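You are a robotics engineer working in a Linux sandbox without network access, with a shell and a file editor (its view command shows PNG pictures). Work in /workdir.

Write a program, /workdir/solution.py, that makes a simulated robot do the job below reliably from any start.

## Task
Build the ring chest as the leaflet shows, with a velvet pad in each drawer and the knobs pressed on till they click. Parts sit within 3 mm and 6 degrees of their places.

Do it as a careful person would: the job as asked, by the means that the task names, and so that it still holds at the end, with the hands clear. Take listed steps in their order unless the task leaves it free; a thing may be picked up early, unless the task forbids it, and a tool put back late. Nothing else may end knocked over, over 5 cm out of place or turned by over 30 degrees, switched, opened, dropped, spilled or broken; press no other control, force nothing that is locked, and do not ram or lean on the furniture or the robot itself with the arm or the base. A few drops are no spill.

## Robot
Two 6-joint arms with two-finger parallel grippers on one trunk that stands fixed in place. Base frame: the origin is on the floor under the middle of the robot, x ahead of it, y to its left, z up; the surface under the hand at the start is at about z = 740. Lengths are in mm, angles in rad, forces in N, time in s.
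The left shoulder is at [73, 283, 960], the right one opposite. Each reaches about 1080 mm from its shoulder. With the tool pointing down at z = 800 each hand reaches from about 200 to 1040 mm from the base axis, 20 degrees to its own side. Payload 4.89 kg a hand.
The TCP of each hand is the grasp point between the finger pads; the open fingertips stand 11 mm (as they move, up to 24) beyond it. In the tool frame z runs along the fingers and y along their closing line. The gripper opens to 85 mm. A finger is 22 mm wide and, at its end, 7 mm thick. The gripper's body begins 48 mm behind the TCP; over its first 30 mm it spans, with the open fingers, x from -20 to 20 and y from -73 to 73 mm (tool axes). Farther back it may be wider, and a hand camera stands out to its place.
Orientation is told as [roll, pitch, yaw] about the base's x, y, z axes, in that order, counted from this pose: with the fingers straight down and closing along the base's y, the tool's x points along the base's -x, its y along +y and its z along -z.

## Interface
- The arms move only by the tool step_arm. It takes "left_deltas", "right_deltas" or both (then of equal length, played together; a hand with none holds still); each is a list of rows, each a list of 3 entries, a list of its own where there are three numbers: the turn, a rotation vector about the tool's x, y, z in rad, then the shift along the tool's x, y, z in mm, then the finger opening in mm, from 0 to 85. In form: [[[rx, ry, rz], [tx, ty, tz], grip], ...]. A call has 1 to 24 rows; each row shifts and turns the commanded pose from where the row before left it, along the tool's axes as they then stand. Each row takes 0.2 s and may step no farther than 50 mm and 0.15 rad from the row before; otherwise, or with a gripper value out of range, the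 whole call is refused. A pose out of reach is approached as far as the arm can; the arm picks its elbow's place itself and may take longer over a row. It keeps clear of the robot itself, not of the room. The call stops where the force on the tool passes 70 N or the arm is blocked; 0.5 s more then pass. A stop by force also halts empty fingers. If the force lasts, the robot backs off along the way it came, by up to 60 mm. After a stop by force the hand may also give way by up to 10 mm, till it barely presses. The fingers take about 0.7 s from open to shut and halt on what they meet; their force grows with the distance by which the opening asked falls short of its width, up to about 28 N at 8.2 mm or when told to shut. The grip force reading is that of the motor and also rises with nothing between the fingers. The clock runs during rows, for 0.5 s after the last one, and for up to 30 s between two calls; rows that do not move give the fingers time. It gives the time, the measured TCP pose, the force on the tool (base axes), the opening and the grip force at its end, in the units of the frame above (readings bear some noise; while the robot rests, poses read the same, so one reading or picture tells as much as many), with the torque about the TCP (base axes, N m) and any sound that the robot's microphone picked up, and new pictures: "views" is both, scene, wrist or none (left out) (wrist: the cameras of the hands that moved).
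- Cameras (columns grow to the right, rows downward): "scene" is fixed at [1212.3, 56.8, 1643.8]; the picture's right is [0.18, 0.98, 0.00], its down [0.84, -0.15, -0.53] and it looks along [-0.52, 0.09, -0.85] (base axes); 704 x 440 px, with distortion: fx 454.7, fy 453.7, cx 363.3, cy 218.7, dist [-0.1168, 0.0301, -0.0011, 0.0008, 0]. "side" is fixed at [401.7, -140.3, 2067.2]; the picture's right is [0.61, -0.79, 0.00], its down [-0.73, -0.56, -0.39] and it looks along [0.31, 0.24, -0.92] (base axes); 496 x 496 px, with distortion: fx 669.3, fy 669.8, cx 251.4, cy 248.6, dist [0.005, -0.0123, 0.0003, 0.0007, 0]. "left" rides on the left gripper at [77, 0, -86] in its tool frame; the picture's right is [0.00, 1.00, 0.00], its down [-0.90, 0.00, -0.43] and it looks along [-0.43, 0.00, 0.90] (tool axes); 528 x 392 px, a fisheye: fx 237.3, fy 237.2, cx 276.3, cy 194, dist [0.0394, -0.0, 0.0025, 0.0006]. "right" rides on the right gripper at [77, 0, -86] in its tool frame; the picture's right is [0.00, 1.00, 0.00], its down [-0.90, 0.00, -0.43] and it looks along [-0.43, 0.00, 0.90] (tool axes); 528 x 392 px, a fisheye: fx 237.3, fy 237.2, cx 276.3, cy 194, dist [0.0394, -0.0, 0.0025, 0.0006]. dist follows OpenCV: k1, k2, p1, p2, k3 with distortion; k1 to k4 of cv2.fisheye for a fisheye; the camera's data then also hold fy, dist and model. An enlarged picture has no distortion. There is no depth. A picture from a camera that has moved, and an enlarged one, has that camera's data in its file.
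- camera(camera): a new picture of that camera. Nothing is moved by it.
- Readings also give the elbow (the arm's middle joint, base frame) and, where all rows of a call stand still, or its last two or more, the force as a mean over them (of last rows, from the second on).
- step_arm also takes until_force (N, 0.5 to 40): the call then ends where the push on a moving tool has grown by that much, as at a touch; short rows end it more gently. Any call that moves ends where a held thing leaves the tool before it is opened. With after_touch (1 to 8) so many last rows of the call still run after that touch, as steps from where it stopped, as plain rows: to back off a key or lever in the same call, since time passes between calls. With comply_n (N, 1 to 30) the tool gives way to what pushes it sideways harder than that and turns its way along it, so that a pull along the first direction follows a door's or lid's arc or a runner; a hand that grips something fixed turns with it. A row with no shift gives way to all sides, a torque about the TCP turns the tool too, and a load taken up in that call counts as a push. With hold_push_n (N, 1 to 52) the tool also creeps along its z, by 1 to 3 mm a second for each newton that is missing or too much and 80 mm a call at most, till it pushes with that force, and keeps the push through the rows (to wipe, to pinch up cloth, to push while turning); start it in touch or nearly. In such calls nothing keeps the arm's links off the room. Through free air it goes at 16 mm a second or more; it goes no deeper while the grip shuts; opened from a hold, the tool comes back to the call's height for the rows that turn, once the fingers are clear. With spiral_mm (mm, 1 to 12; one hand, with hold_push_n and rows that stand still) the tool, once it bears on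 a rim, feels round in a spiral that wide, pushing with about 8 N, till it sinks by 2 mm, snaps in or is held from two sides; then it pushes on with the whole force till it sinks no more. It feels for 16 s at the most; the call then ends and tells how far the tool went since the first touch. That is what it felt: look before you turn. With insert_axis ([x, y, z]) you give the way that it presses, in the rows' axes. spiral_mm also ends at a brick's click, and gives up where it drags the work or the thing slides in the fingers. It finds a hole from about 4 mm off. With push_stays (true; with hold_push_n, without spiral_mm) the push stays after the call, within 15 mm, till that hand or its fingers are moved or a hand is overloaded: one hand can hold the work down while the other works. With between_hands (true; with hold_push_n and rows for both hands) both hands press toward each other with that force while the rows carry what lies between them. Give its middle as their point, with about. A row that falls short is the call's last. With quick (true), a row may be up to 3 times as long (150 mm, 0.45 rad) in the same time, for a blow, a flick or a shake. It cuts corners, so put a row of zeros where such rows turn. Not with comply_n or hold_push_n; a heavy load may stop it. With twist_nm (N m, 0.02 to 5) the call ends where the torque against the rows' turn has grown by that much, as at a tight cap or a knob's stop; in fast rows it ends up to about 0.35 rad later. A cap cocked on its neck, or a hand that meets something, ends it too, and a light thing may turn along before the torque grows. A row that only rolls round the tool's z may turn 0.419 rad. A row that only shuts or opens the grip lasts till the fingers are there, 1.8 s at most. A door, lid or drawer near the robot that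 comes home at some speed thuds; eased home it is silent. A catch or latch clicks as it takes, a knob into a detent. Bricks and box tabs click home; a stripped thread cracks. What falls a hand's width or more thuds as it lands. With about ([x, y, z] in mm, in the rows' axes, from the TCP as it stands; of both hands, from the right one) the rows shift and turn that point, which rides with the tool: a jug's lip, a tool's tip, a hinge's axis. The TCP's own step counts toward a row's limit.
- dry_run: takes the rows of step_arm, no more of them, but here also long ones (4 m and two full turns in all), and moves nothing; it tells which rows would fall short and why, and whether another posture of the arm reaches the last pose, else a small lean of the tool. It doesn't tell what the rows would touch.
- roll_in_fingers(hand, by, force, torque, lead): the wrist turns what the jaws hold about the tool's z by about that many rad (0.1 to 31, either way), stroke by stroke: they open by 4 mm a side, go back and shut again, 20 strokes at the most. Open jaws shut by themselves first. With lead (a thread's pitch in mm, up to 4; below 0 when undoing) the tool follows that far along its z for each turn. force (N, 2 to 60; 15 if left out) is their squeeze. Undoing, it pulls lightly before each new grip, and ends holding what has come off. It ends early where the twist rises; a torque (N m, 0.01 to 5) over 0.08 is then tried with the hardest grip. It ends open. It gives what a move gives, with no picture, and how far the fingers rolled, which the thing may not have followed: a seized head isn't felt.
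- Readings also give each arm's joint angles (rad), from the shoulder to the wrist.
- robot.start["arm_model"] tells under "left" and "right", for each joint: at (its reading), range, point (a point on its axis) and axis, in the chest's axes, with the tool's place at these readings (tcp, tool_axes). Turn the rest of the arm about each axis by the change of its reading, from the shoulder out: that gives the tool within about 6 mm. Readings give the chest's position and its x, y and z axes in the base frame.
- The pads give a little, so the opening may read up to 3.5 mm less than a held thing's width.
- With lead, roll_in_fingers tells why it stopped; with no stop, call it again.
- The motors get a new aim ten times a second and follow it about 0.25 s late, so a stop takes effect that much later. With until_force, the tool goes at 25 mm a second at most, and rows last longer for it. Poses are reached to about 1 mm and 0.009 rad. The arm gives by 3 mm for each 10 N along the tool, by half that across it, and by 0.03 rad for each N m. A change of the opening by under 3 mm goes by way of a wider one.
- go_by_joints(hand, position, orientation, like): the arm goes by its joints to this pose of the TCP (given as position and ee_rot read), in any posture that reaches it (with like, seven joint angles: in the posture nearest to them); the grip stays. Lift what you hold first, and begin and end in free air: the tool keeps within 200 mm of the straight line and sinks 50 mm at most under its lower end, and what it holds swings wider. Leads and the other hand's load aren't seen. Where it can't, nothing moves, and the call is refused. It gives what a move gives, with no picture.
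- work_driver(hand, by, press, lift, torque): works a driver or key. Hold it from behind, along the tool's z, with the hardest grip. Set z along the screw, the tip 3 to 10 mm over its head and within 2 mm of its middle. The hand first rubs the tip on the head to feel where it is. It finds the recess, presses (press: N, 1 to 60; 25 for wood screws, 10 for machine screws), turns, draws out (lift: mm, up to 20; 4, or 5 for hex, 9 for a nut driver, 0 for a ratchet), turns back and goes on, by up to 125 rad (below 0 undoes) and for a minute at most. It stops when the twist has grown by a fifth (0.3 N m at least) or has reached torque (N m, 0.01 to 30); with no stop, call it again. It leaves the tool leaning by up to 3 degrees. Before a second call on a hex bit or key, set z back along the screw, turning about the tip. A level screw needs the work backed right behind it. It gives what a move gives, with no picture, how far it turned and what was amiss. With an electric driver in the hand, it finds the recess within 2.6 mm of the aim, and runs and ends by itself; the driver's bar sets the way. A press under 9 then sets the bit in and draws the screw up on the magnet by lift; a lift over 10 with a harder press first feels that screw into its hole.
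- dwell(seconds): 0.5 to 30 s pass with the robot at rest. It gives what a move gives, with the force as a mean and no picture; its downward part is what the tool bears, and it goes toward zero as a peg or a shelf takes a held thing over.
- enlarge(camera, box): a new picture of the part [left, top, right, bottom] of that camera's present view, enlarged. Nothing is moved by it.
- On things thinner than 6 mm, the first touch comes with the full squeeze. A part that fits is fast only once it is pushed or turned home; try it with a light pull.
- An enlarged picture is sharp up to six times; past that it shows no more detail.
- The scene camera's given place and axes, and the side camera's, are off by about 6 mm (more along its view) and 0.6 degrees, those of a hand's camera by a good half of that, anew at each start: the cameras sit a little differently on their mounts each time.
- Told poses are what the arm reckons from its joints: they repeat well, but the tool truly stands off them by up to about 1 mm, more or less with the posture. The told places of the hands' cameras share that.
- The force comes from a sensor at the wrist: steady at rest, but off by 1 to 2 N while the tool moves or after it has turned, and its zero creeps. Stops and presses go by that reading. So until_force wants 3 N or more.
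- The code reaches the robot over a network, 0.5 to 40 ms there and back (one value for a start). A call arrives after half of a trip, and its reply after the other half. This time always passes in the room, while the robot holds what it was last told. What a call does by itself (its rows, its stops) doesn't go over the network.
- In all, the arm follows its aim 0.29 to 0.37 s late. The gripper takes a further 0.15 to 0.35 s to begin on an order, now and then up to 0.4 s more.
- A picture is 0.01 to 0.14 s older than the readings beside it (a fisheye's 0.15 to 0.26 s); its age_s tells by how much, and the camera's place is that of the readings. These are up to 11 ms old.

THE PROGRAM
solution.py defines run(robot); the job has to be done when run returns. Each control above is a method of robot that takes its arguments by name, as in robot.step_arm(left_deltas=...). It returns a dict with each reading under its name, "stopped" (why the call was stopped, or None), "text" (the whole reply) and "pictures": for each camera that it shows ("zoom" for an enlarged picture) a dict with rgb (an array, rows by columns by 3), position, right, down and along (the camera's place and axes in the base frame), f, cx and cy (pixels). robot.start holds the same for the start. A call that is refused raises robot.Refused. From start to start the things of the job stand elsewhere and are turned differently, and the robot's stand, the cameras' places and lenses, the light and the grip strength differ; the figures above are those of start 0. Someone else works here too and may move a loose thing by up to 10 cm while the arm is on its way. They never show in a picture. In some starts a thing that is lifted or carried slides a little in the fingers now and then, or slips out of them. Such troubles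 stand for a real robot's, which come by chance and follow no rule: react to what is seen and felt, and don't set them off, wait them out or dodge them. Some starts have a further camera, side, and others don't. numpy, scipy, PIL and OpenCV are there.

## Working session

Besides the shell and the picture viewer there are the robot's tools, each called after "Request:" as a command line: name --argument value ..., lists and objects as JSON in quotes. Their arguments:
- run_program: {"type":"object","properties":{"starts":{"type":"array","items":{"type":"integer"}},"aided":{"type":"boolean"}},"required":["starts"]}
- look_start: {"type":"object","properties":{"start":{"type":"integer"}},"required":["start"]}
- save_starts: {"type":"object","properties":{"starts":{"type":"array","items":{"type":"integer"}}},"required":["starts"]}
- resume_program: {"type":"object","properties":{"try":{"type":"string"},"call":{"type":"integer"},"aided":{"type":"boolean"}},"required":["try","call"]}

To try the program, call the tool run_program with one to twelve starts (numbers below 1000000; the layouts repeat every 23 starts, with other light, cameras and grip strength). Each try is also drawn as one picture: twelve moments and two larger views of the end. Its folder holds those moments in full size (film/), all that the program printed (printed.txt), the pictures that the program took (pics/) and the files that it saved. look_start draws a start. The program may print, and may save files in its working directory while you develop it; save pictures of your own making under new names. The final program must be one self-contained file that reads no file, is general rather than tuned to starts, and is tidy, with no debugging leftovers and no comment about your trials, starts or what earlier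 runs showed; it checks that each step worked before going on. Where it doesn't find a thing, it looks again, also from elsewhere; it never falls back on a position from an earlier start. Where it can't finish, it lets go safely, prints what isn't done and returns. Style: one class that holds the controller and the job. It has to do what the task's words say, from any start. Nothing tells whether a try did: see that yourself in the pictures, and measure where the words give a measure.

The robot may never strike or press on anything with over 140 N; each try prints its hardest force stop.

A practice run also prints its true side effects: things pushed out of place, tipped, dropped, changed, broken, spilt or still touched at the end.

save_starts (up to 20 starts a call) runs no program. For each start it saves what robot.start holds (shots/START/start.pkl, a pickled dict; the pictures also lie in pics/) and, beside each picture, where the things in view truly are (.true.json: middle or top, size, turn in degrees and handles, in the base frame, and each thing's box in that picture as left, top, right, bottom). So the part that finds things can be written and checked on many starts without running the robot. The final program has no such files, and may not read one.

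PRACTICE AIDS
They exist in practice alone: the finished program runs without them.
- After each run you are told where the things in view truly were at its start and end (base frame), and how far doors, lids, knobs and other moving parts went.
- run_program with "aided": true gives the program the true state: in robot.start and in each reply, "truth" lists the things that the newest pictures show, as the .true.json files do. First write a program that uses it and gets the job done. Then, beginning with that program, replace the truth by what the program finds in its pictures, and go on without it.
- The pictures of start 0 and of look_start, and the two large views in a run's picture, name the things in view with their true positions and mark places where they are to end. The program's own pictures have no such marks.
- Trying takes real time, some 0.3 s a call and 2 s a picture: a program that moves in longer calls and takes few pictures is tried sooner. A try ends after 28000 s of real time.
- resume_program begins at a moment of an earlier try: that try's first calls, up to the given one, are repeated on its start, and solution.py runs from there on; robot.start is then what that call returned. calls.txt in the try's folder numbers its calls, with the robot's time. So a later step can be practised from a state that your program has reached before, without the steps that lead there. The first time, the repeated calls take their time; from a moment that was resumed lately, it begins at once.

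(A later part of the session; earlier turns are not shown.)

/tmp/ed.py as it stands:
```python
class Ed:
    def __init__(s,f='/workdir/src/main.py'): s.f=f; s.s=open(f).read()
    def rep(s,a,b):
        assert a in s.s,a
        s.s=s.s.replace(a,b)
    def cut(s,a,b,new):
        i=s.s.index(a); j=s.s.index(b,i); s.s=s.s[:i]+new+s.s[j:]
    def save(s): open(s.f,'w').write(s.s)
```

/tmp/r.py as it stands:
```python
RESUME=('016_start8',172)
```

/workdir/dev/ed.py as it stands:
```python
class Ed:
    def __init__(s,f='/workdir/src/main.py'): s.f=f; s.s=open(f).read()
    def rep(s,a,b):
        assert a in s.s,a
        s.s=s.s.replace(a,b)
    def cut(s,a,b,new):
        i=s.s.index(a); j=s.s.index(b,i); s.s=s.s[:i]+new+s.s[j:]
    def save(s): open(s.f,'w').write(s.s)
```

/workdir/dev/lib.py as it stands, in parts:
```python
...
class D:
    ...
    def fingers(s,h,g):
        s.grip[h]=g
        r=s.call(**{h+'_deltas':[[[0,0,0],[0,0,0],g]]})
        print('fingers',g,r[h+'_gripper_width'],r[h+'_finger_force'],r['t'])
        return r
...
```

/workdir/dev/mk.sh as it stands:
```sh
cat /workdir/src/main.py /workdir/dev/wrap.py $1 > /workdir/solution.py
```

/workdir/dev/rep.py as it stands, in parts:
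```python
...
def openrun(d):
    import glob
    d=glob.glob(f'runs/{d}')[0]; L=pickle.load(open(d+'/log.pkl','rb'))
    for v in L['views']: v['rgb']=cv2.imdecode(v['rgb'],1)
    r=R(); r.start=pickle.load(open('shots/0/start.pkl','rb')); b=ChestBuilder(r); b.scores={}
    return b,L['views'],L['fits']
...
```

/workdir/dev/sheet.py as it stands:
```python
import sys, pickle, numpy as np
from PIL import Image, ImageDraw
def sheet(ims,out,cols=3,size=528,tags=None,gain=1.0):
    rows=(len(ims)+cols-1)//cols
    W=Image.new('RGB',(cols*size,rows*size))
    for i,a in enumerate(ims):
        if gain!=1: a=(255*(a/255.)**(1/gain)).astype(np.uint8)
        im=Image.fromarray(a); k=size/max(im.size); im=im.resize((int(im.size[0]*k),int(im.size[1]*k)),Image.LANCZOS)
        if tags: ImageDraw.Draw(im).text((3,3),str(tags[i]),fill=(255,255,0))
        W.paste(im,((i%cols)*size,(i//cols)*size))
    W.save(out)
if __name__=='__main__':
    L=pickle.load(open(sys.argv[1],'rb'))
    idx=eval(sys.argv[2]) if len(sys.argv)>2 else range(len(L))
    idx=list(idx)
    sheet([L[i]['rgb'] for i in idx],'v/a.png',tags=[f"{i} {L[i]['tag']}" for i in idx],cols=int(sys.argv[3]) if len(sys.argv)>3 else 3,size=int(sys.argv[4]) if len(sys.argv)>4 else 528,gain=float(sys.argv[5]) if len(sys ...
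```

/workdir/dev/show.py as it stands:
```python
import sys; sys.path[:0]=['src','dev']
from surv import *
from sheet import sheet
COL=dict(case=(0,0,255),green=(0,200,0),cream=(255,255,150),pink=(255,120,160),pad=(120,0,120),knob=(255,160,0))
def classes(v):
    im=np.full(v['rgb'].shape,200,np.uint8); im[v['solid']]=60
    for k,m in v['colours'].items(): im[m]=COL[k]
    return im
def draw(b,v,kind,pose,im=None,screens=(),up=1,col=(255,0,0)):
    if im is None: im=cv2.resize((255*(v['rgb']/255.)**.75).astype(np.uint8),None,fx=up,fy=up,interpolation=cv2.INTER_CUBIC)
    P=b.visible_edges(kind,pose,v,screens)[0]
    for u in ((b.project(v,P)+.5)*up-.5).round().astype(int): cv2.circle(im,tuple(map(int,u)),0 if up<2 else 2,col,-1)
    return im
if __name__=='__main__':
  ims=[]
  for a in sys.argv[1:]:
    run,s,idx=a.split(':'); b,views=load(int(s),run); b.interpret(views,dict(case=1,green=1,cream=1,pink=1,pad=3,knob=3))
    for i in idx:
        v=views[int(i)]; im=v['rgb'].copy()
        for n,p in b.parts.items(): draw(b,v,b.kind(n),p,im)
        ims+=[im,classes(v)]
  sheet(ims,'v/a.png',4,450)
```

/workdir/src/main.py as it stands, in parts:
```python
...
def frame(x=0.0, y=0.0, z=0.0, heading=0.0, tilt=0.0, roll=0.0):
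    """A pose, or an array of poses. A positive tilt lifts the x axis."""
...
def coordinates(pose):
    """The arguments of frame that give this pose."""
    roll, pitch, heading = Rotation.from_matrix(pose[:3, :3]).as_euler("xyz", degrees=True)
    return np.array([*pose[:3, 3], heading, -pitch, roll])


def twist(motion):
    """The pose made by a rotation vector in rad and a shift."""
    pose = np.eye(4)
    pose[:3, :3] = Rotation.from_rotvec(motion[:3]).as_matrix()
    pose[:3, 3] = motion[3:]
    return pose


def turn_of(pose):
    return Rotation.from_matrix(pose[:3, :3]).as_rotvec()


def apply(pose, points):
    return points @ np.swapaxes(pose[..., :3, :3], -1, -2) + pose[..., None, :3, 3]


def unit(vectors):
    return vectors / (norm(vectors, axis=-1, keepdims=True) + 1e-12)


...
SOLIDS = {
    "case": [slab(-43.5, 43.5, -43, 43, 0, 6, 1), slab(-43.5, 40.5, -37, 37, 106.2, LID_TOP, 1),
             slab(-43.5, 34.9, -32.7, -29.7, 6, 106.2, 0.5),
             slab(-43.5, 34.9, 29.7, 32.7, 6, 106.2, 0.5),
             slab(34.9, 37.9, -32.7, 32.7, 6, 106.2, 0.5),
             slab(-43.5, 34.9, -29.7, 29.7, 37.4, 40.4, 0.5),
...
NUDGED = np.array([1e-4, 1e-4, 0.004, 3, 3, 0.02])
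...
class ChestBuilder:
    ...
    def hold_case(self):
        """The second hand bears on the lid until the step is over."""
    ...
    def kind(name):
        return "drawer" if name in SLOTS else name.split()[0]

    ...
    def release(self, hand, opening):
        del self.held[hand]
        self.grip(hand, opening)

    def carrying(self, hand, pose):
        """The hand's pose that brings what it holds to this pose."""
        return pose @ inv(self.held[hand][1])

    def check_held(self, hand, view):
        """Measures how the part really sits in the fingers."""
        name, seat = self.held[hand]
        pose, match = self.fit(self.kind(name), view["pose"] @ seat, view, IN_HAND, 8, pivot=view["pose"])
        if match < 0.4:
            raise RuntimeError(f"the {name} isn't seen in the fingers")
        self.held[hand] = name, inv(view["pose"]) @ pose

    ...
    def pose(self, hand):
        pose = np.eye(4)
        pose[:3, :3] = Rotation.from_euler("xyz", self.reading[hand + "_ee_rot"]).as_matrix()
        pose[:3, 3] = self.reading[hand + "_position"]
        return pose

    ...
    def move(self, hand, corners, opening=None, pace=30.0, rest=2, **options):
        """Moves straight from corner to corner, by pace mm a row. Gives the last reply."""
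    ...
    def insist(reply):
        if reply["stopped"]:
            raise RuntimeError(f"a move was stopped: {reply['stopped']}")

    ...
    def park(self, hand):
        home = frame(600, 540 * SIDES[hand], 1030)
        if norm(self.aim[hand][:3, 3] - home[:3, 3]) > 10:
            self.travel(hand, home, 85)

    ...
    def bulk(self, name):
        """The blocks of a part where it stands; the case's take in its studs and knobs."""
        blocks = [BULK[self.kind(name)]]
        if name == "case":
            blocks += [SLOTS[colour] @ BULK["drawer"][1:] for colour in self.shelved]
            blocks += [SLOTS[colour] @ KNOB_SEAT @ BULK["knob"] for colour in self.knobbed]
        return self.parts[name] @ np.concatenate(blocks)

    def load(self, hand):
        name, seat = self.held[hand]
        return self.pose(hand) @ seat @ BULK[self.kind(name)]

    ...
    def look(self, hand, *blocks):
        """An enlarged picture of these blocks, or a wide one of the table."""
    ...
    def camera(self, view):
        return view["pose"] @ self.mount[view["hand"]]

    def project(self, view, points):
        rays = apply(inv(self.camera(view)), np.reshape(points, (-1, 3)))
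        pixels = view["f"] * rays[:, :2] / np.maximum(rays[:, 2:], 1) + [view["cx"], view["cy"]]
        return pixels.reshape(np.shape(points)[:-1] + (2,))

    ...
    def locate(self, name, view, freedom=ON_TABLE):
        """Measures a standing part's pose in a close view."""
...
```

View /workdir/v/a.png

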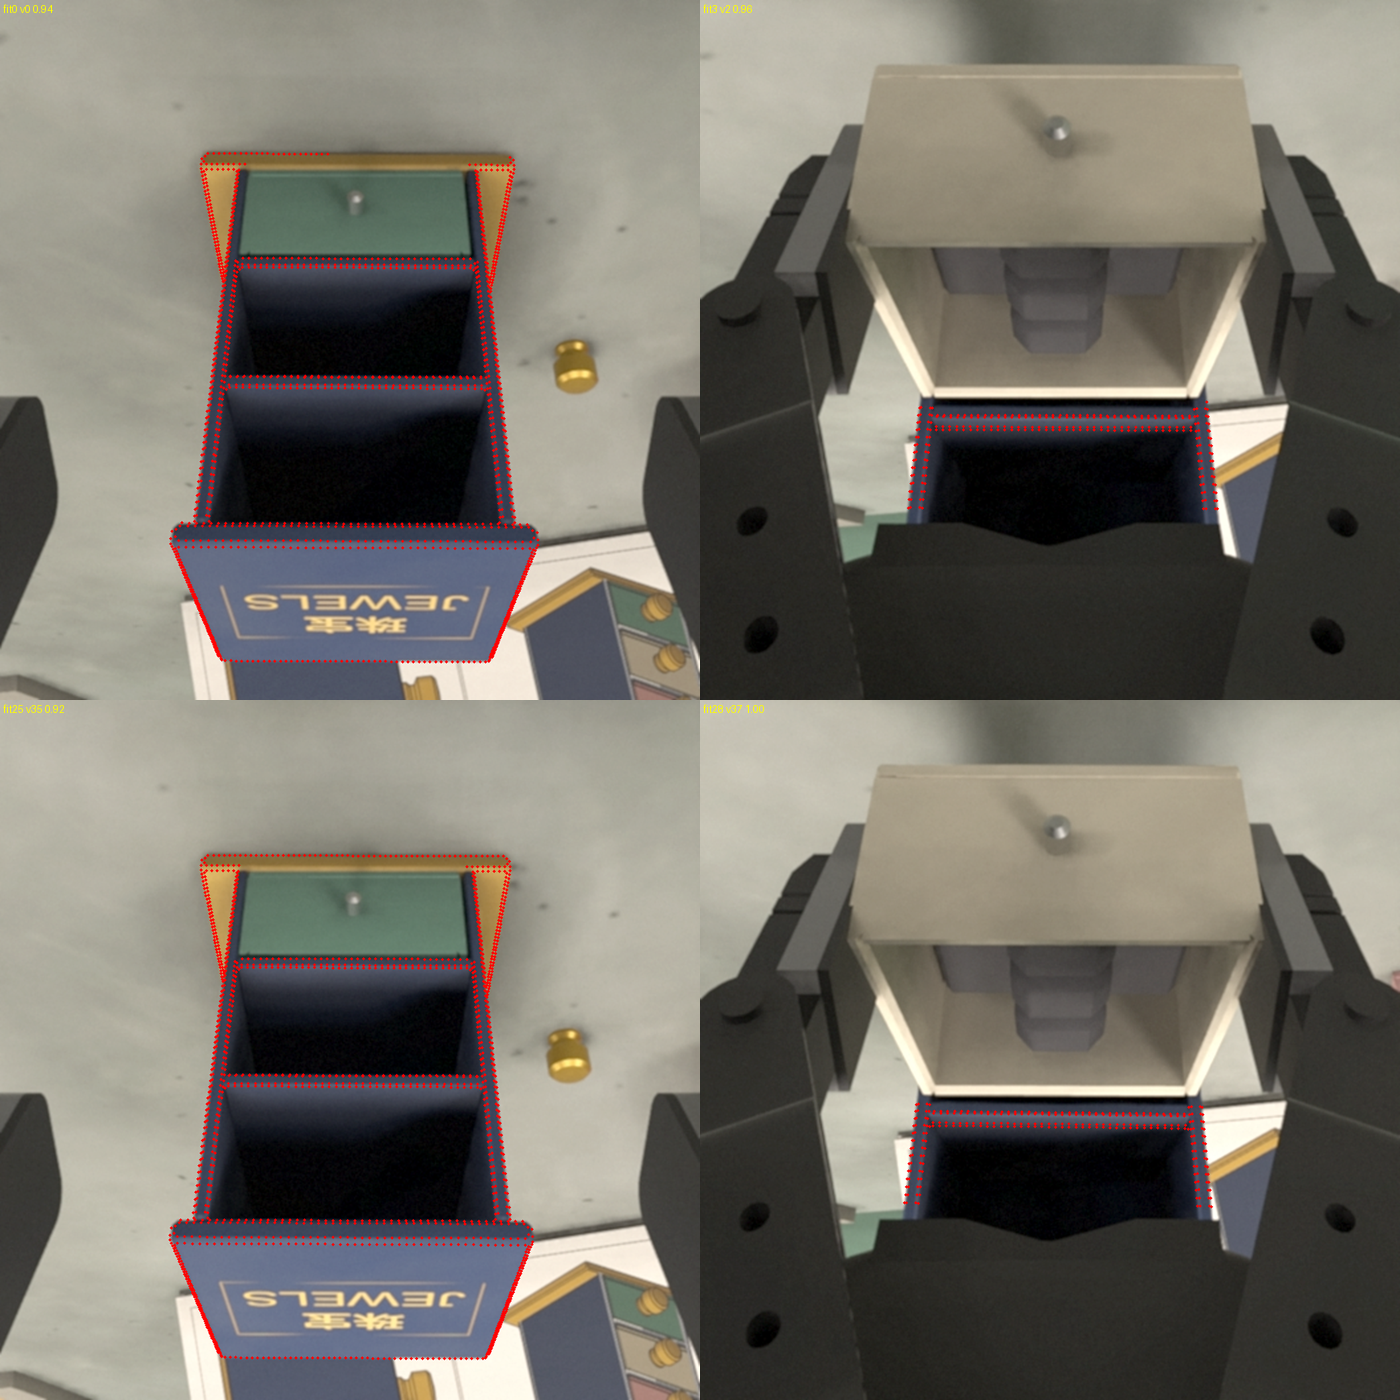

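```bash
cd /workdir && cat > /tmp/t.py <<'E'
import sys; sys.path[:0]=['src','dev']
from rep import *
from scipy.signal import find_peaks
def prof(b,v,case,z0,z1):
    z=np.arange(z0,z1,0.05); y=np.arange(-24,25,1.); y=y[abs(y)>4]
    P=np.stack(np.broadcast_arrays(-43.5,y[None],z[:,None]),-1)
    u=b.project(v,apply(case,P)).astype(np.float32)
    c=cv2.remap(v['rgb'].astype(np.float32),u,None,cv2.INTER_CUBIC).mean(1)
    g=gaussian_filter1d(c,4,axis=0,order=1)*20; s=norm(g,axis=1)
    eye=apply(inv(case),b.camera(v)[None,:3,3])[0]
    print(' eye',eye.round(1),' '.join(f"{z[i]:.2f}({g[i].sum()/3:+.0f})" for i in find_peaks(s,height=6)[0]))
for run,pairs in (('016*',[(20,23),(35,38),(45,48)]),('017*',[(0,3),(25,28)])):
    b,V,F=openrun(run)
    for a,c in pairs:
        b.mount=F[a]['mount']; case=F[a]['out'][0]; print(run,a,coordinates(case))
        prof(b,V[F[a]['views'][0]],case,-3,115); prof(b,V[F[c]['views'][0]],case,28,90)
E
python3 /tmp/t.py
```

```text
016* 20 [790.76 179.87 740.88 -27.01   0.13  -0.1 ]
 eye [-221.1    1.2  179.5] 0.05(-26) 1.20(+11) 5.05(+35) 7.30(-12) 9.85(-8) 11.40(-9) 13.35(-7) 14.75(-6) 15.25(-6) 37.70(+35) 39.95(+24) 41.15(-12) 42.65(-5) 43.70(-5) 44.50(-6) 45.90(-7) 47.05(-6) 72.05(+43) 74.30(+29) 75.25(-15) 78.25(-7) 79.40(-8) 80.50(-7) 82.40(-3) 106.90(+31) 110.25(+46)
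 eye [-236.5    2.4   80.8] 29.35(-114) 36.75(+35) 39.00(+35) 39.95(-19) 41.30(-16) 57.80(+9) 59.65(+4) 60.05(+4)
016* 35 [793.82 178.33 740.72 -27.2    0.09  -0.13]
 eye [-221.     0.8  179.8] 0.05(-27) 1.20(+9) 4.90(+23) 7.00(-30) 8.55(+14) 9.60(-12) 36.50(-57) 37.90(+21) 39.95(+24) 41.05(-12) 42.60(-5) 44.35(-6) 45.90(-7) 47.30(-6) 72.05(+46) 74.30(+29) 75.25(-15) 77.25(-6) 78.30(-8) 79.90(-8) 106.60(+37) 110.25(+45)
 eye [-235.7    3.3  115.2] 31.50(-13) 32.90(-41) 45.10(+5) 58.90(+4) 65.05(+5) 66.40(+132) 67.50(+6) 68.50(-219) 71.00(+40) 73.10(+38) 74.00(-16) 75.55(-18)
016* 45 [794.11 178.46 740.54 -27.08   0.12  -0.07]
 eye [-221.6    1.8  179.5] 0.25(-25) 1.30(+5) 5.00(+27) 6.90(-32) 8.45(+15) 9.65(-14) 36.45(-49) 37.95(+20) 39.90(+22) 41.00(-10) 43.20(-5) 44.60(-6) 45.95(-7) 72.05(+44) 74.30(+28) 75.30(-15) 77.10(-6) 78.50(-8) 79.65(-7) 80.65(-7) 106.60(+36) 110.20(+44)
 eye [-236.2    2.1  116.6] 31.25(-6) 32.75(-57) 45.40(+5) 59.20(+4) 61.20(+4) 64.80(+4) 66.85(+150) 67.70(-4) 69.00(-235) 70.80(+40) 72.90(+39) 73.75(-16) 75.25(-19)
017* 0 [793.91 178.17 740.8  -27.17   0.13  -0.15]
 eye [-221.1    1.1  179.3] 0.10(-26) 1.25(+10) 5.10(+27) 7.05(-36) 8.55(+17) 9.70(-15) 35.20(+4) 36.50(-55) 37.95(+21) 39.90(+26) 41.10(-11) 42.40(-6) 44.30(-5) 45.95(-7) 47.35(-5) 72.00(+45) 74.30(+30) 75.25(-15) 77.80(-8) 79.30(-8) 80.15(-7) 106.75(+31) 110.20(+47)
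 eye [-236.2    1.6  115.6] 30.75(-10) 32.15(-52) 44.55(+4) 45.70(+4) 58.50(+5) 60.65(+4) 61.45(+5) 63.35(+4) 64.40(+5) 65.90(+159) 67.10(+11) 68.05(-285) 70.00(+45) 72.20(+47) 73.00(-18) 74.15(-20)
017* 25 [801.57 177.49 740.87 -27.04   0.11  -0.08]
 eye [-221.6    2.3  180.4] 0.20(-24) 1.35(+5) 5.15(+31) 7.05(-41) 8.60(+15) 9.65(-13) 35.10(+5) 36.50(-54) 38.05(+19) 39.95(+28) 41.15(-13) 42.50(-7) 44.30(-6) 45.60(-8) 47.25(-7) 48.05(-6) 72.05(+48) 74.30(+32) 75.30(-17) 76.80(-6) 78.15(-8) 78.65(-8) 79.50(-8) 79.80(-8) 80.60(-8) 83.15(-4) 106.55(+40) 110.20(+48)
 eye [-236.4    2.   116.5] 30.20(-14) 31.70(-59) 44.45(+5) 56.65(+4) 58.25(+6) 59.55(+4) 61.55(+4) 64.00(+4) 65.95(+159) 67.10(+7) 68.10(-274) 69.80(+46) 71.95(+49) 72.85(-19) 74.20(-22) 77.00(-9)
```

```bash
cd /workdir && cat > /tmp/e.py <<'E'
import sys; sys.path.insert(0,'dev')
from ed import Ed
e=Ed()
e.rep("NUDGED = np.array([1e-4, 1e-4, 0.004, 3, 3, 0.02])","NUDGED = np.array([1e-4, 1e-4, 0.004, 0.1, 3, 3])")
e.rep("UPRIGHT = np.array([0.002, 0.002, 0.3, 10, 10, 1.0])","UPRIGHT = np.array([0.002, 0.002, 0.3, 10, 10, 2.0])")
e.cut('''        self.hold_case()
        view = self.look(hand, self.load(hand), self.bulk("case"))''','''        self.release(hand, 68)''','''        self.hold_case(12)
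        for miss in ((0, 0), (0, -1), (0, 1), (1, 0), (-1, 0)):
            view = self.look(hand, self.load(hand), self.bulk("case"))
            self.check_held(hand, view)
            case = self.locate("case", view, NUDGED)
            self.align(hand, case @ slot @ frame(-82, *miss), -5 * case[:3, 0])
            ahead = frame(*case[:3, 0] * 47) @ self.aim[hand]
            self.move(hand, [ahead], pace=4, until_force=6)
            if norm(self.pose(hand)[:3, 3] - ahead[:3, 3]) < 4:
                break
            self.move(hand, [frame(*case[:3, 0] * -57) @ ahead], pace=8, rest=3)
        else:
            raise RuntimeError(f"the {colour} drawer meets something on its way in")
''')
e.rep('''        self.hold_case()
        self.move(hand, [touch[1]]''','''        self.hold_case(12)
        self.move(hand, [touch[1]]''')
e.rep("self.hold_case()\n        case =","self.hold_case(25)\n        case =")
e.rep("def hold_case(self):","def hold_case(self, force):")
e.rep("hold_push_n=30","hold_push_n=force")
e.rep('''            self.move(hand, [frame(z=40) @ self.aim[hand]], pace=6)
''','''            above = frame(z=40) @ self.aim[hand]
            if self.move(hand, [above], pace=6)["stopped"]:
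                self.move(hand, [above], pace=6)
''')
e.cut('''    def settle(self''','''    def park(''','''    def align(self, hand, goal, back):
        """Brings the held part to the goal, and again if it has slid in the fingers meanwhile."""
        for _ in range(3):
            self.settle(hand, goal, back)
            if self.check_held(hand, self.look(hand, self.load(hand))) < 0.8:
                return

    def settle(self, hand, goal, back):
        """Closes in on the goal. Each try comes the same way from back, as the joints stick."""
        aim = self.carrying(hand, goal)
        for _ in range(6):
            lead = frame(*back) @ aim
            swing = lead @ frame(0, 2.5, 0, 0.8, 0.8, -0.8)
            self.insist(self.move(hand, [swing, lead, aim], pace=5, rest=4))
            error = inv(self.pose(hand) @ self.held[hand][1]) @ goal
            miss = goal[:3, :3] @ error[:3, 3]
            if norm(np.cross(miss, unit(np.array(back)))) < 0.3 and norm(turn_of(error)) < 0.007:
                return
            aim = goal @ twist(0.7 * np.r_[turn_of(error), error[:3, 3]]) @ inv(goal) @ aim

''')
e.rep("self.settle(hand, drawer @ seat","self.align(hand, drawer @ seat")
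e.rep("self.settle(hand, self.spun","self.align(hand, self.spun")
e.rep('''        """Measures how the part really sits in the fingers."""''','''        """Measures how the part really sits in the fingers. Gives how far it has slid."""''')
e.rep('''        self.held[hand] = name, inv(view["pose"]) @ pose
''','''        self.held[hand] = name, inv(view["pose"]) @ pose
        corners = SOLIDS[self.kind(name)][0]
        return norm(apply(pose, corners) - apply(view["pose"] @ seat, corners), axis=1).max()
''')
e.save()
E
python3 /tmp/e.py && sh dev/mk.sh /tmp/r.py && python3 -c "import solution"
```

```text
(no output)
```

Request:
resume_program --try "016_start8" --call 172

```text
start 8: the program ran to its end; ended at 1057 s after 332 calls; force stops 0; side effects: none; picture: runs/018_start8/film.png
truly, at the start (base frame, mm): ring chest case middle [790.0, 179.0, 796.0], turned -117.0 degrees; ring drawer middle [728.0, 328.0, 755.0], turned -96.0 degrees; velvet ring pad middle [702.0, -166.0, 751.0], turned -12.0 degrees; ring drawer middle [701.0, 441.0, 755.0], turned -70.0 degrees; velvet ring pad middle [850.0, -167.0, 751.0], turned -95.0 degrees; ring drawer middle [941.0, 288.0, 755.0], turned -98.0 degrees; velvet ring pad middle [887.0, 32.0, 751.0], turned -76.0 degrees; brass drawer knob middle [878.0, 221.0, 748.0], turned 27.0 degrees; brass drawer knob middle [632.0, -45.0, 748.0], turned 92.0 degrees; brass drawer knob middle [903.0, 163.0, 748.0], turned 83.0 degrees
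truly, at the end (base frame, mm): ring chest case middle [806.0, 173.0, 796.0], turned -119.0 degrees; ring drawer middle [794.0, 178.0, 761.0], turned -119.0 degrees; velvet ring pad middle [803.0, 175.0, 794.0], turned -119.0 degrees; ring drawer middle [800.0, 176.0, 795.0], turned -119.0 degrees; velvet ring pad middle [800.0, 176.0, 829.0], turned -119.0 degrees; ring drawer middle [797.0, 177.0, 830.0], turned -118.0 degrees; velvet ring pad middle [797.0, 177.0, 760.0], turned -118.0 degrees; brass drawer knob middle [756.0, 200.0, 761.0], turned -119.0 degrees; brass drawer knob middle [632.0, -45.0, 748.0], turned 92.0 degrees; brass drawer knob middle [759.0, 198.0, 830.0], turned 62.0 degrees
1.73 267.29 766.92  60.83 -50.     0.  ]
#430 t=910.5   fit48 knob [57] match 0.77 d [0.36 1.32 0.02] [-0.   -0.   -4.04]
#432 t=913.8    touch left short [-0.37 -0.37  0.43] F [-0.5, -0.5, 0.2] False 
Trouble: the fingers closed to 5 mm on the knob 0
#445 t=941.3 survey [58, 61] case(801,174,-28) knob0(647,245,-3) min 0.80 
#445 t=941.3 ===== the knob on the pink drawer 781
#445 t=941.3 pick left knob 0 [652.98 254.93 766.92  56.87 -50.     0.  ]
#448 t=949.2   fit50 knob [62] match 0.48 d [-0.37  3.88 -0.01] [-0.   -0.    1.69]
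#450 t=952.6    touch left short [-0.36 -0.24 -0.3 ] F [-0.2, 0.4, -0.7] False 
    width 15.8
#456 t=969.9    touch right short [ 1.63 -0.38  4.17] F [0.4, 0.0, 0.9] True [-8.3, 2.3, 7.0]
    hold [-3.7, -1.4, 24.8] [ 0.53 -0.78 -3.33]
#458 t=973.6   fit51 case [63] match 0.99 d [-0.16  0.58 -2.71] [-0.11 -0.    0.04]
#458 t=973.6   fit52 drawer [63] match 0.80 d [-0.33  0.02  0.14] [-0.   -0.    0.04]
#458 t=973.6   in slot [-0.3   0.02  0.77]
#459 t=973.6   fit53 knob [64] match 0.75 d [-3.58  1.28  9.69] [-0.24 28.18 -0.8 ]
#465 t=990.8   settled 6 [0.55 0.29 1.13] [0.1  0.04 0.25]
#466 t=990.8   fit54 knob [65] match 0.65 d [ 2.02 -0.04 -2.07] [ 0.24 -2.19  0.09]
#472 t=1006.6   settled 6 [-0.87  0.11 -0.8 ] [0.06 0.14 0.21]
#473 t=1006.6   fit55 knob [66] match 0.92 d [ 3.73 -0.74 -1.02] [-0.58 -2.82  0.39]
#476 t=1014.4   settled 3 [0.12 0.02 0.19] [ 0.24 -0.04 -0.19]
#477 t=1014.4   fit56 knob [67] match 0.62 d [ 0.34 -0.05  0.84] [0.04 3.37 0.03]
3  [-13.2, 6.0, 11.5] [-0.76 -0.02  6.58]
4  [-14.9, 6.8, 11.6] [-0.76 -0.29  6.35]
5  [-17.3, 6.7, 11.0] [-0.96 -0.06  6.14]
6  [-18.2, 8.0, 10.7] [-1.61  0.01  5.47]
7  [-19.2, 9.1, 9.3] [-1.76  0.02  5.25]
   #483 t=1022.4 step_arm  heard: snap
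8  [-20.0, 9.9, 9.7] [-1.66  0.31  4.18]
9  [-21.0, 9.4, 9.6] [-1.56  0.69  3.25]
10  [-20.8, 10.6, 9.2] [-1.58  0.69  3.03]
11  [-21.3, 11.4, 9.5] [-1.5   0.99  1.69]
12  [-20.9, 11.1, 9.5] [-1.6   1.2   0.45]
13  [-21.9, 13.3, 9.5] [-1.6   1.07  0.26]
14  [-23.0, 12.4, 9.5] [-2.    1.13 -0.49]
15  [-23.3, 12.7, 8.9] [-1.8   1.32 -1.07]
16  [-24.3, 13.4, 9.0] [-1.9   1.17 -2.06]
17  [-24.1, 14.8, 9.1] [-1.9   1.18 -2.64]
18  [-25.8, 14.4, 9.2] [-1.93  1.31 -3.66]
19  [-26.6, 14.5, 9.3] [-1.93  1.11 -4.79]
#500 t=1044.1   fit57 case [69] match 0.83 d [ 8.3   0.09 -2.29] [-0.21  0.1  -0.97]
   #501 t=1046.1 step_arm STOP stopped in row 6 (right hand): the held thing left the tool; the commanded pose is now the measured one
END 3 3 3 960
```

```bash
cd /workdir && grep -v "survey" runs/018_start8/printed.txt | cut -c1-150 | awk '/knob on the green/{f=1} f' | head -100
```

```text
#303 t=663.2 ===== the knob on the green drawer 377
#303 t=663.2 pick left knob 1 [873.73 231.26 766.93 119.19 -50.    -0.  ]
#306 t=673.0   fit32 knob [32] match 0.98 d [ 0.71  0.56 -0.05] [  0.    -0.   -13.45]
#308 t=676.3    touch left short [-0.38  0.1   0.07] F [-0.5, 0.2, -0.3] False 
    width 14.9
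#314 t=696.3    touch right short [1.82 0.49 4.04] F [-0.1, -0.1, 0.7] True [-9.2, 1.3, 8.5]
    hold [-4.0, -2.1, 24.1] [-0.08 -0.19 -3.37]
#316 t=700.0   fit33 case [33] match 0.83 d [-0.82  0.5   0.1 ] [-0.06 -0.01  0.44]
#316 t=700.0   fit34 drawer [33] match 0.81 d [ 0.04  0.04 -0.02] [-0.    0.    0.06]
#316 t=700.0   in slot [-0.07 -0.01 -0.24]
#317 t=700.0   fit35 knob [34] match 1.00 d [ 0.04  0.34 -0.48] [-0.02 -0.39 -0.3 ]
#320 t=709.5   settled 3 [ 0.17  0.23 -0.05] [ 0.34  0.03 -0.03]
#321 t=709.5   fit36 knob [35] match 1.00 d [ 0.03 -0.03  0.07] [-0.13 -0.07 -0.03]
3  [-10.0, 0.8, 8.2] [0.6  0.22 4.81]
4  [-9.9, 1.5, 8.5] [-0.3  -0.12  4.04]
5  [-10.2, 1.0, 8.2] [ 0.2  -0.43  2.88]
6  [-10.1, 1.1, 7.9] [ 0.7  -0.51  1.71]
7  [-9.7, 1.3, 8.2] [ 0.2  -0.13  1.36]
8  [-11.1, 2.5, 8.3] [ 0.6  -0.32  0.46]
   #328 t=718.8 step_arm  heard: snap
9  [-12.8, 3.1, 8.2] [ 0.1   0.41 -0.47]
10  [-13.5, 3.9, 7.8] [ 0.38  0.35 -0.5 ]
11  [-17.1, 5.8, 7.4] [ 0.02  0.45 -1.11]
12  [-17.6, 7.9, 7.3] [ 0.17  0.32 -1.62]
13  [-20.2, 7.4, 7.4] [-0.03  0.64 -2.47]
14  [-20.8, 7.5, 7.0] [-0.03  0.78 -2.96]
15  [-20.9, 9.2, 6.8] [ 0.02  0.92 -3.65]
16  [-21.5, 9.1, 6.9] [ 0.01  0.88 -4.68]
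17  [-21.4, 9.3, 6.9] [ 0.02  1.2  -5.3 ]
18  [-22.3, 9.3, 7.3] [-0.14  0.98 -5.95]
19  [-22.9, 9.9, 7.8] [-0.04  1.04 -6.4 ]
#344 t=737.3   fit37 case [37] match 0.88 d [ 6.99  0.45 -2.9 ] [ 0.02 -0.04 -0.52]
   #345 t=739.3 step_arm STOP stopped in row 6 (right hand): the held thing left the tool; the commanded pose is now the measured one
#357 t=765.5 ===== the knob on the cream drawer 533
#357 t=765.5 pick left knob 0 [903.45 172.18 766.08  75.58 -50.    -0.  ]
#360 t=774.2   fit39 knob [42] match 1.00 d [ 2.8  -1.92  0.03] [-0.   -0.   11.86]
#362 t=777.4    touch left short [ 0.49 -0.61 -0.59] F [-0.2, -0.6, 0.7] False 
    width 14.9
#369 t=799.8    touch right short [ 1.97 -0.03  3.94] F [0.4, 0.1, 1.0] True [-9.5, 0.9, 9.5]
    hold [-2.7, -1.4, 25.7] [ 0.17 -0.11 -3.5 ]
#371 t=803.5   fit40 case [43] match 0.59 d [-0.01  0.45  1.63] [-0.11 -0.01  0.07]
#371 t=803.5   fit41 drawer [43] match 0.53 d [-0.02  0.08  0.03] [-0.    0.    0.15]
#371 t=803.5   in slot [-18.06   0.17   0.03]
#372 t=803.5   fit42 knob [44] match 1.00 d [0.01 0.33 0.34] [-0.07 -0.45 -0.31]
#378 t=820.8   settled 6 [-0.14 -0.05 -0.22] [ 0.09 -0.26 -0.23]
#379 t=820.8   fit43 knob [45] match 1.00 d [ 0.   -0.03  0.05] [-0.14  0.03 -0.03]
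3  [-10.0, 1.0, 8.3] [-0.23  0.89  4.5 ]
4  [-9.5, 1.1, 9.2] [-0.14  0.41  3.91]
5  [-9.5, 1.7, 8.7] [-0.24  0.52  2.83]
6  [-9.5, 1.0, 8.7] [0.56 0.33 1.71]
7  [-9.3, 1.4, 8.6] [ 0.06 -0.19  0.76]
8  [-10.2, 1.2, 8.2] [-0.14  0.24 -0.48]
9  [-10.0, 1.6, 8.8] [ 0.16  0.53 -1.46]
10  [-9.5, 1.6, 9.3] [ 0.66  0.11 -2.59]
11  [-9.7, 1.7, 9.6] [ 0.16 -0.18 -3.31]
12  [-9.9, 1.3, 8.8] [-0.04 -0.14 -4.88]
13  [-9.9, 1.2, 8.6] [ 0.46  0.22 -5.14]
14  [-9.3, 0.8, 8.4] [ 0.06 -0.17 -5.9 ]
15  [-9.4, 0.7, 8.6] [ 0.06  0.14 -7.33]
16  [-9.4, 0.7, 9.3] [ 0.76 -0.24 -8.32]
17  [-10.0, 1.0, 8.5] [ 0.66 -0.08 -9.7 ]
18  [-10.0, 0.5, 8.6] [  0.26   0.33 -10.05]
19  [-9.8, 1.1, 8.8] [  0.46   0.32 -11.31]
#402 t=849.2   fit44 case [47] match 0.90 d [-0.51  0.32 -2.59] [0.05 0.01 0.48]
#414 t=875.3 ===== the knob on the pink drawer 709
#414 t=875.3 pick left knob 0 [652.73 260.06 766.93  59.27 -50.     0.  ]
#417 t=883.5   fit46 knob [52] match 0.30 d [1.12 3.99 0.01] [-0.    0.    0.67]
Trouble: the knob 0 isn't where it was seen
#427 t=902.5 ===== the knob on the pink drawer 739
#427 t=902.5 pick left knob 0 [651.73 267.29 766.92  60.83 -50.     0.  ]
#430 t=910.5   fit48 knob [57] match 0.77 d [0.36 1.32 0.02] [-0.   -0.   -4.04]
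#432 t=913.8    touch left short [-0.37 -0.37  0.43] F [-0.5, -0.5, 0.2] False 
Trouble: the fingers closed to 5 mm on the knob 0
#445 t=941.3 ===== the knob on the pink drawer 781
#445 t=941.3 pick left knob 0 [652.98 254.93 766.92  56.87 -50.     0.  ]
#448 t=949.2   fit50 knob [62] match 0.48 d [-0.37  3.88 -0.01] [-0.   -0.    1.69]
#450 t=952.6    touch left short [-0.36 -0.24 -0.3 ] F [-0.2, 0.4, -0.7] False 
    width 15.8
#456 t=969.9    touch right short [ 1.63 -0.38  4.17] F [0.4, 0.0, 0.9] True [-8.3, 2.3, 7.0]
    hold [-3.7, -1.4, 24.8] [ 0.53 -0.78 -3.33]
#458 t=973.6   fit51 case [63] match 0.99 d [-0.16  0.58 -2.71] [-0.11 -0.    0.04]
#458 t=973.6   fit52 drawer [63] match 0.80 d [-0.33  0.02  0.14] [-0.   -0.    0.04]
#458 t=973.6   in slot [-0.3   0.02  0.77]
#459 t=973.6   fit53 knob [64] match 0.75 d [-3.58  1.28  9.69] [-0.24 28.18 -0.8 ]
#465 t=990.8   settled 6 [0.55 0.29 1.13] [0.1  0.04 0.25]
#466 t=990.8   fit54 knob [65] match 0.65 d [ 2.02 -0.04 -2.07] [ 0.24 -2.19  0.09]
#472 t=1006.6   settled 6 [-0.87  0.11 -0.8 ] [0.06 0.14 0.21]
#473 t=1006.6   fit55 knob [66] match 0.92 d [ 3.73 -0.74 -1.02] [-0.58 -2.82  0.39]
#476 t=1014.4   settled 3 [0.12 0.02 0.19] [ 0.24 -0.04 -0.19]
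#477 t=1014.4   fit56 knob [67] match 0.62 d [ 0.34 -0.05  0.84] [0.04 3.37 0.03]
3  [-13.2, 6.0, 11.5] [-0.76 -0.02  6.58]
4  [-14.9, 6.8, 11.6] [-0.76 -0.29  6.35]
5  [-17.3, 6.7, 11.0] [-0.96 -0.06  6.14]
6  [-18.2, 8.0, 10.7] [-1.61  0.01  5.47]
7  [-19.2, 9.1, 9.3] [-1.76  0.02  5.25]
   #483 t=1022.4 step_arm  heard: snap
8  [-20.0, 9.9, 9.7] [-1.66  0.31  4.18]
9  [-21.0, 9.4, 9.6] [-1.56  0.69  3.25]
10  [-20.8, 10.6, 9.2] [-1.58  0.69  3.03]
11  [-21.3, 11.4, 9.5] [-1.5   0.99  1.69]
```

```bash
cd /workdir && python3 dev/rep.py '018*' 32 33 34 35 v36 v37 40 41 48 53 56 v69
```

```text
(no output)
```

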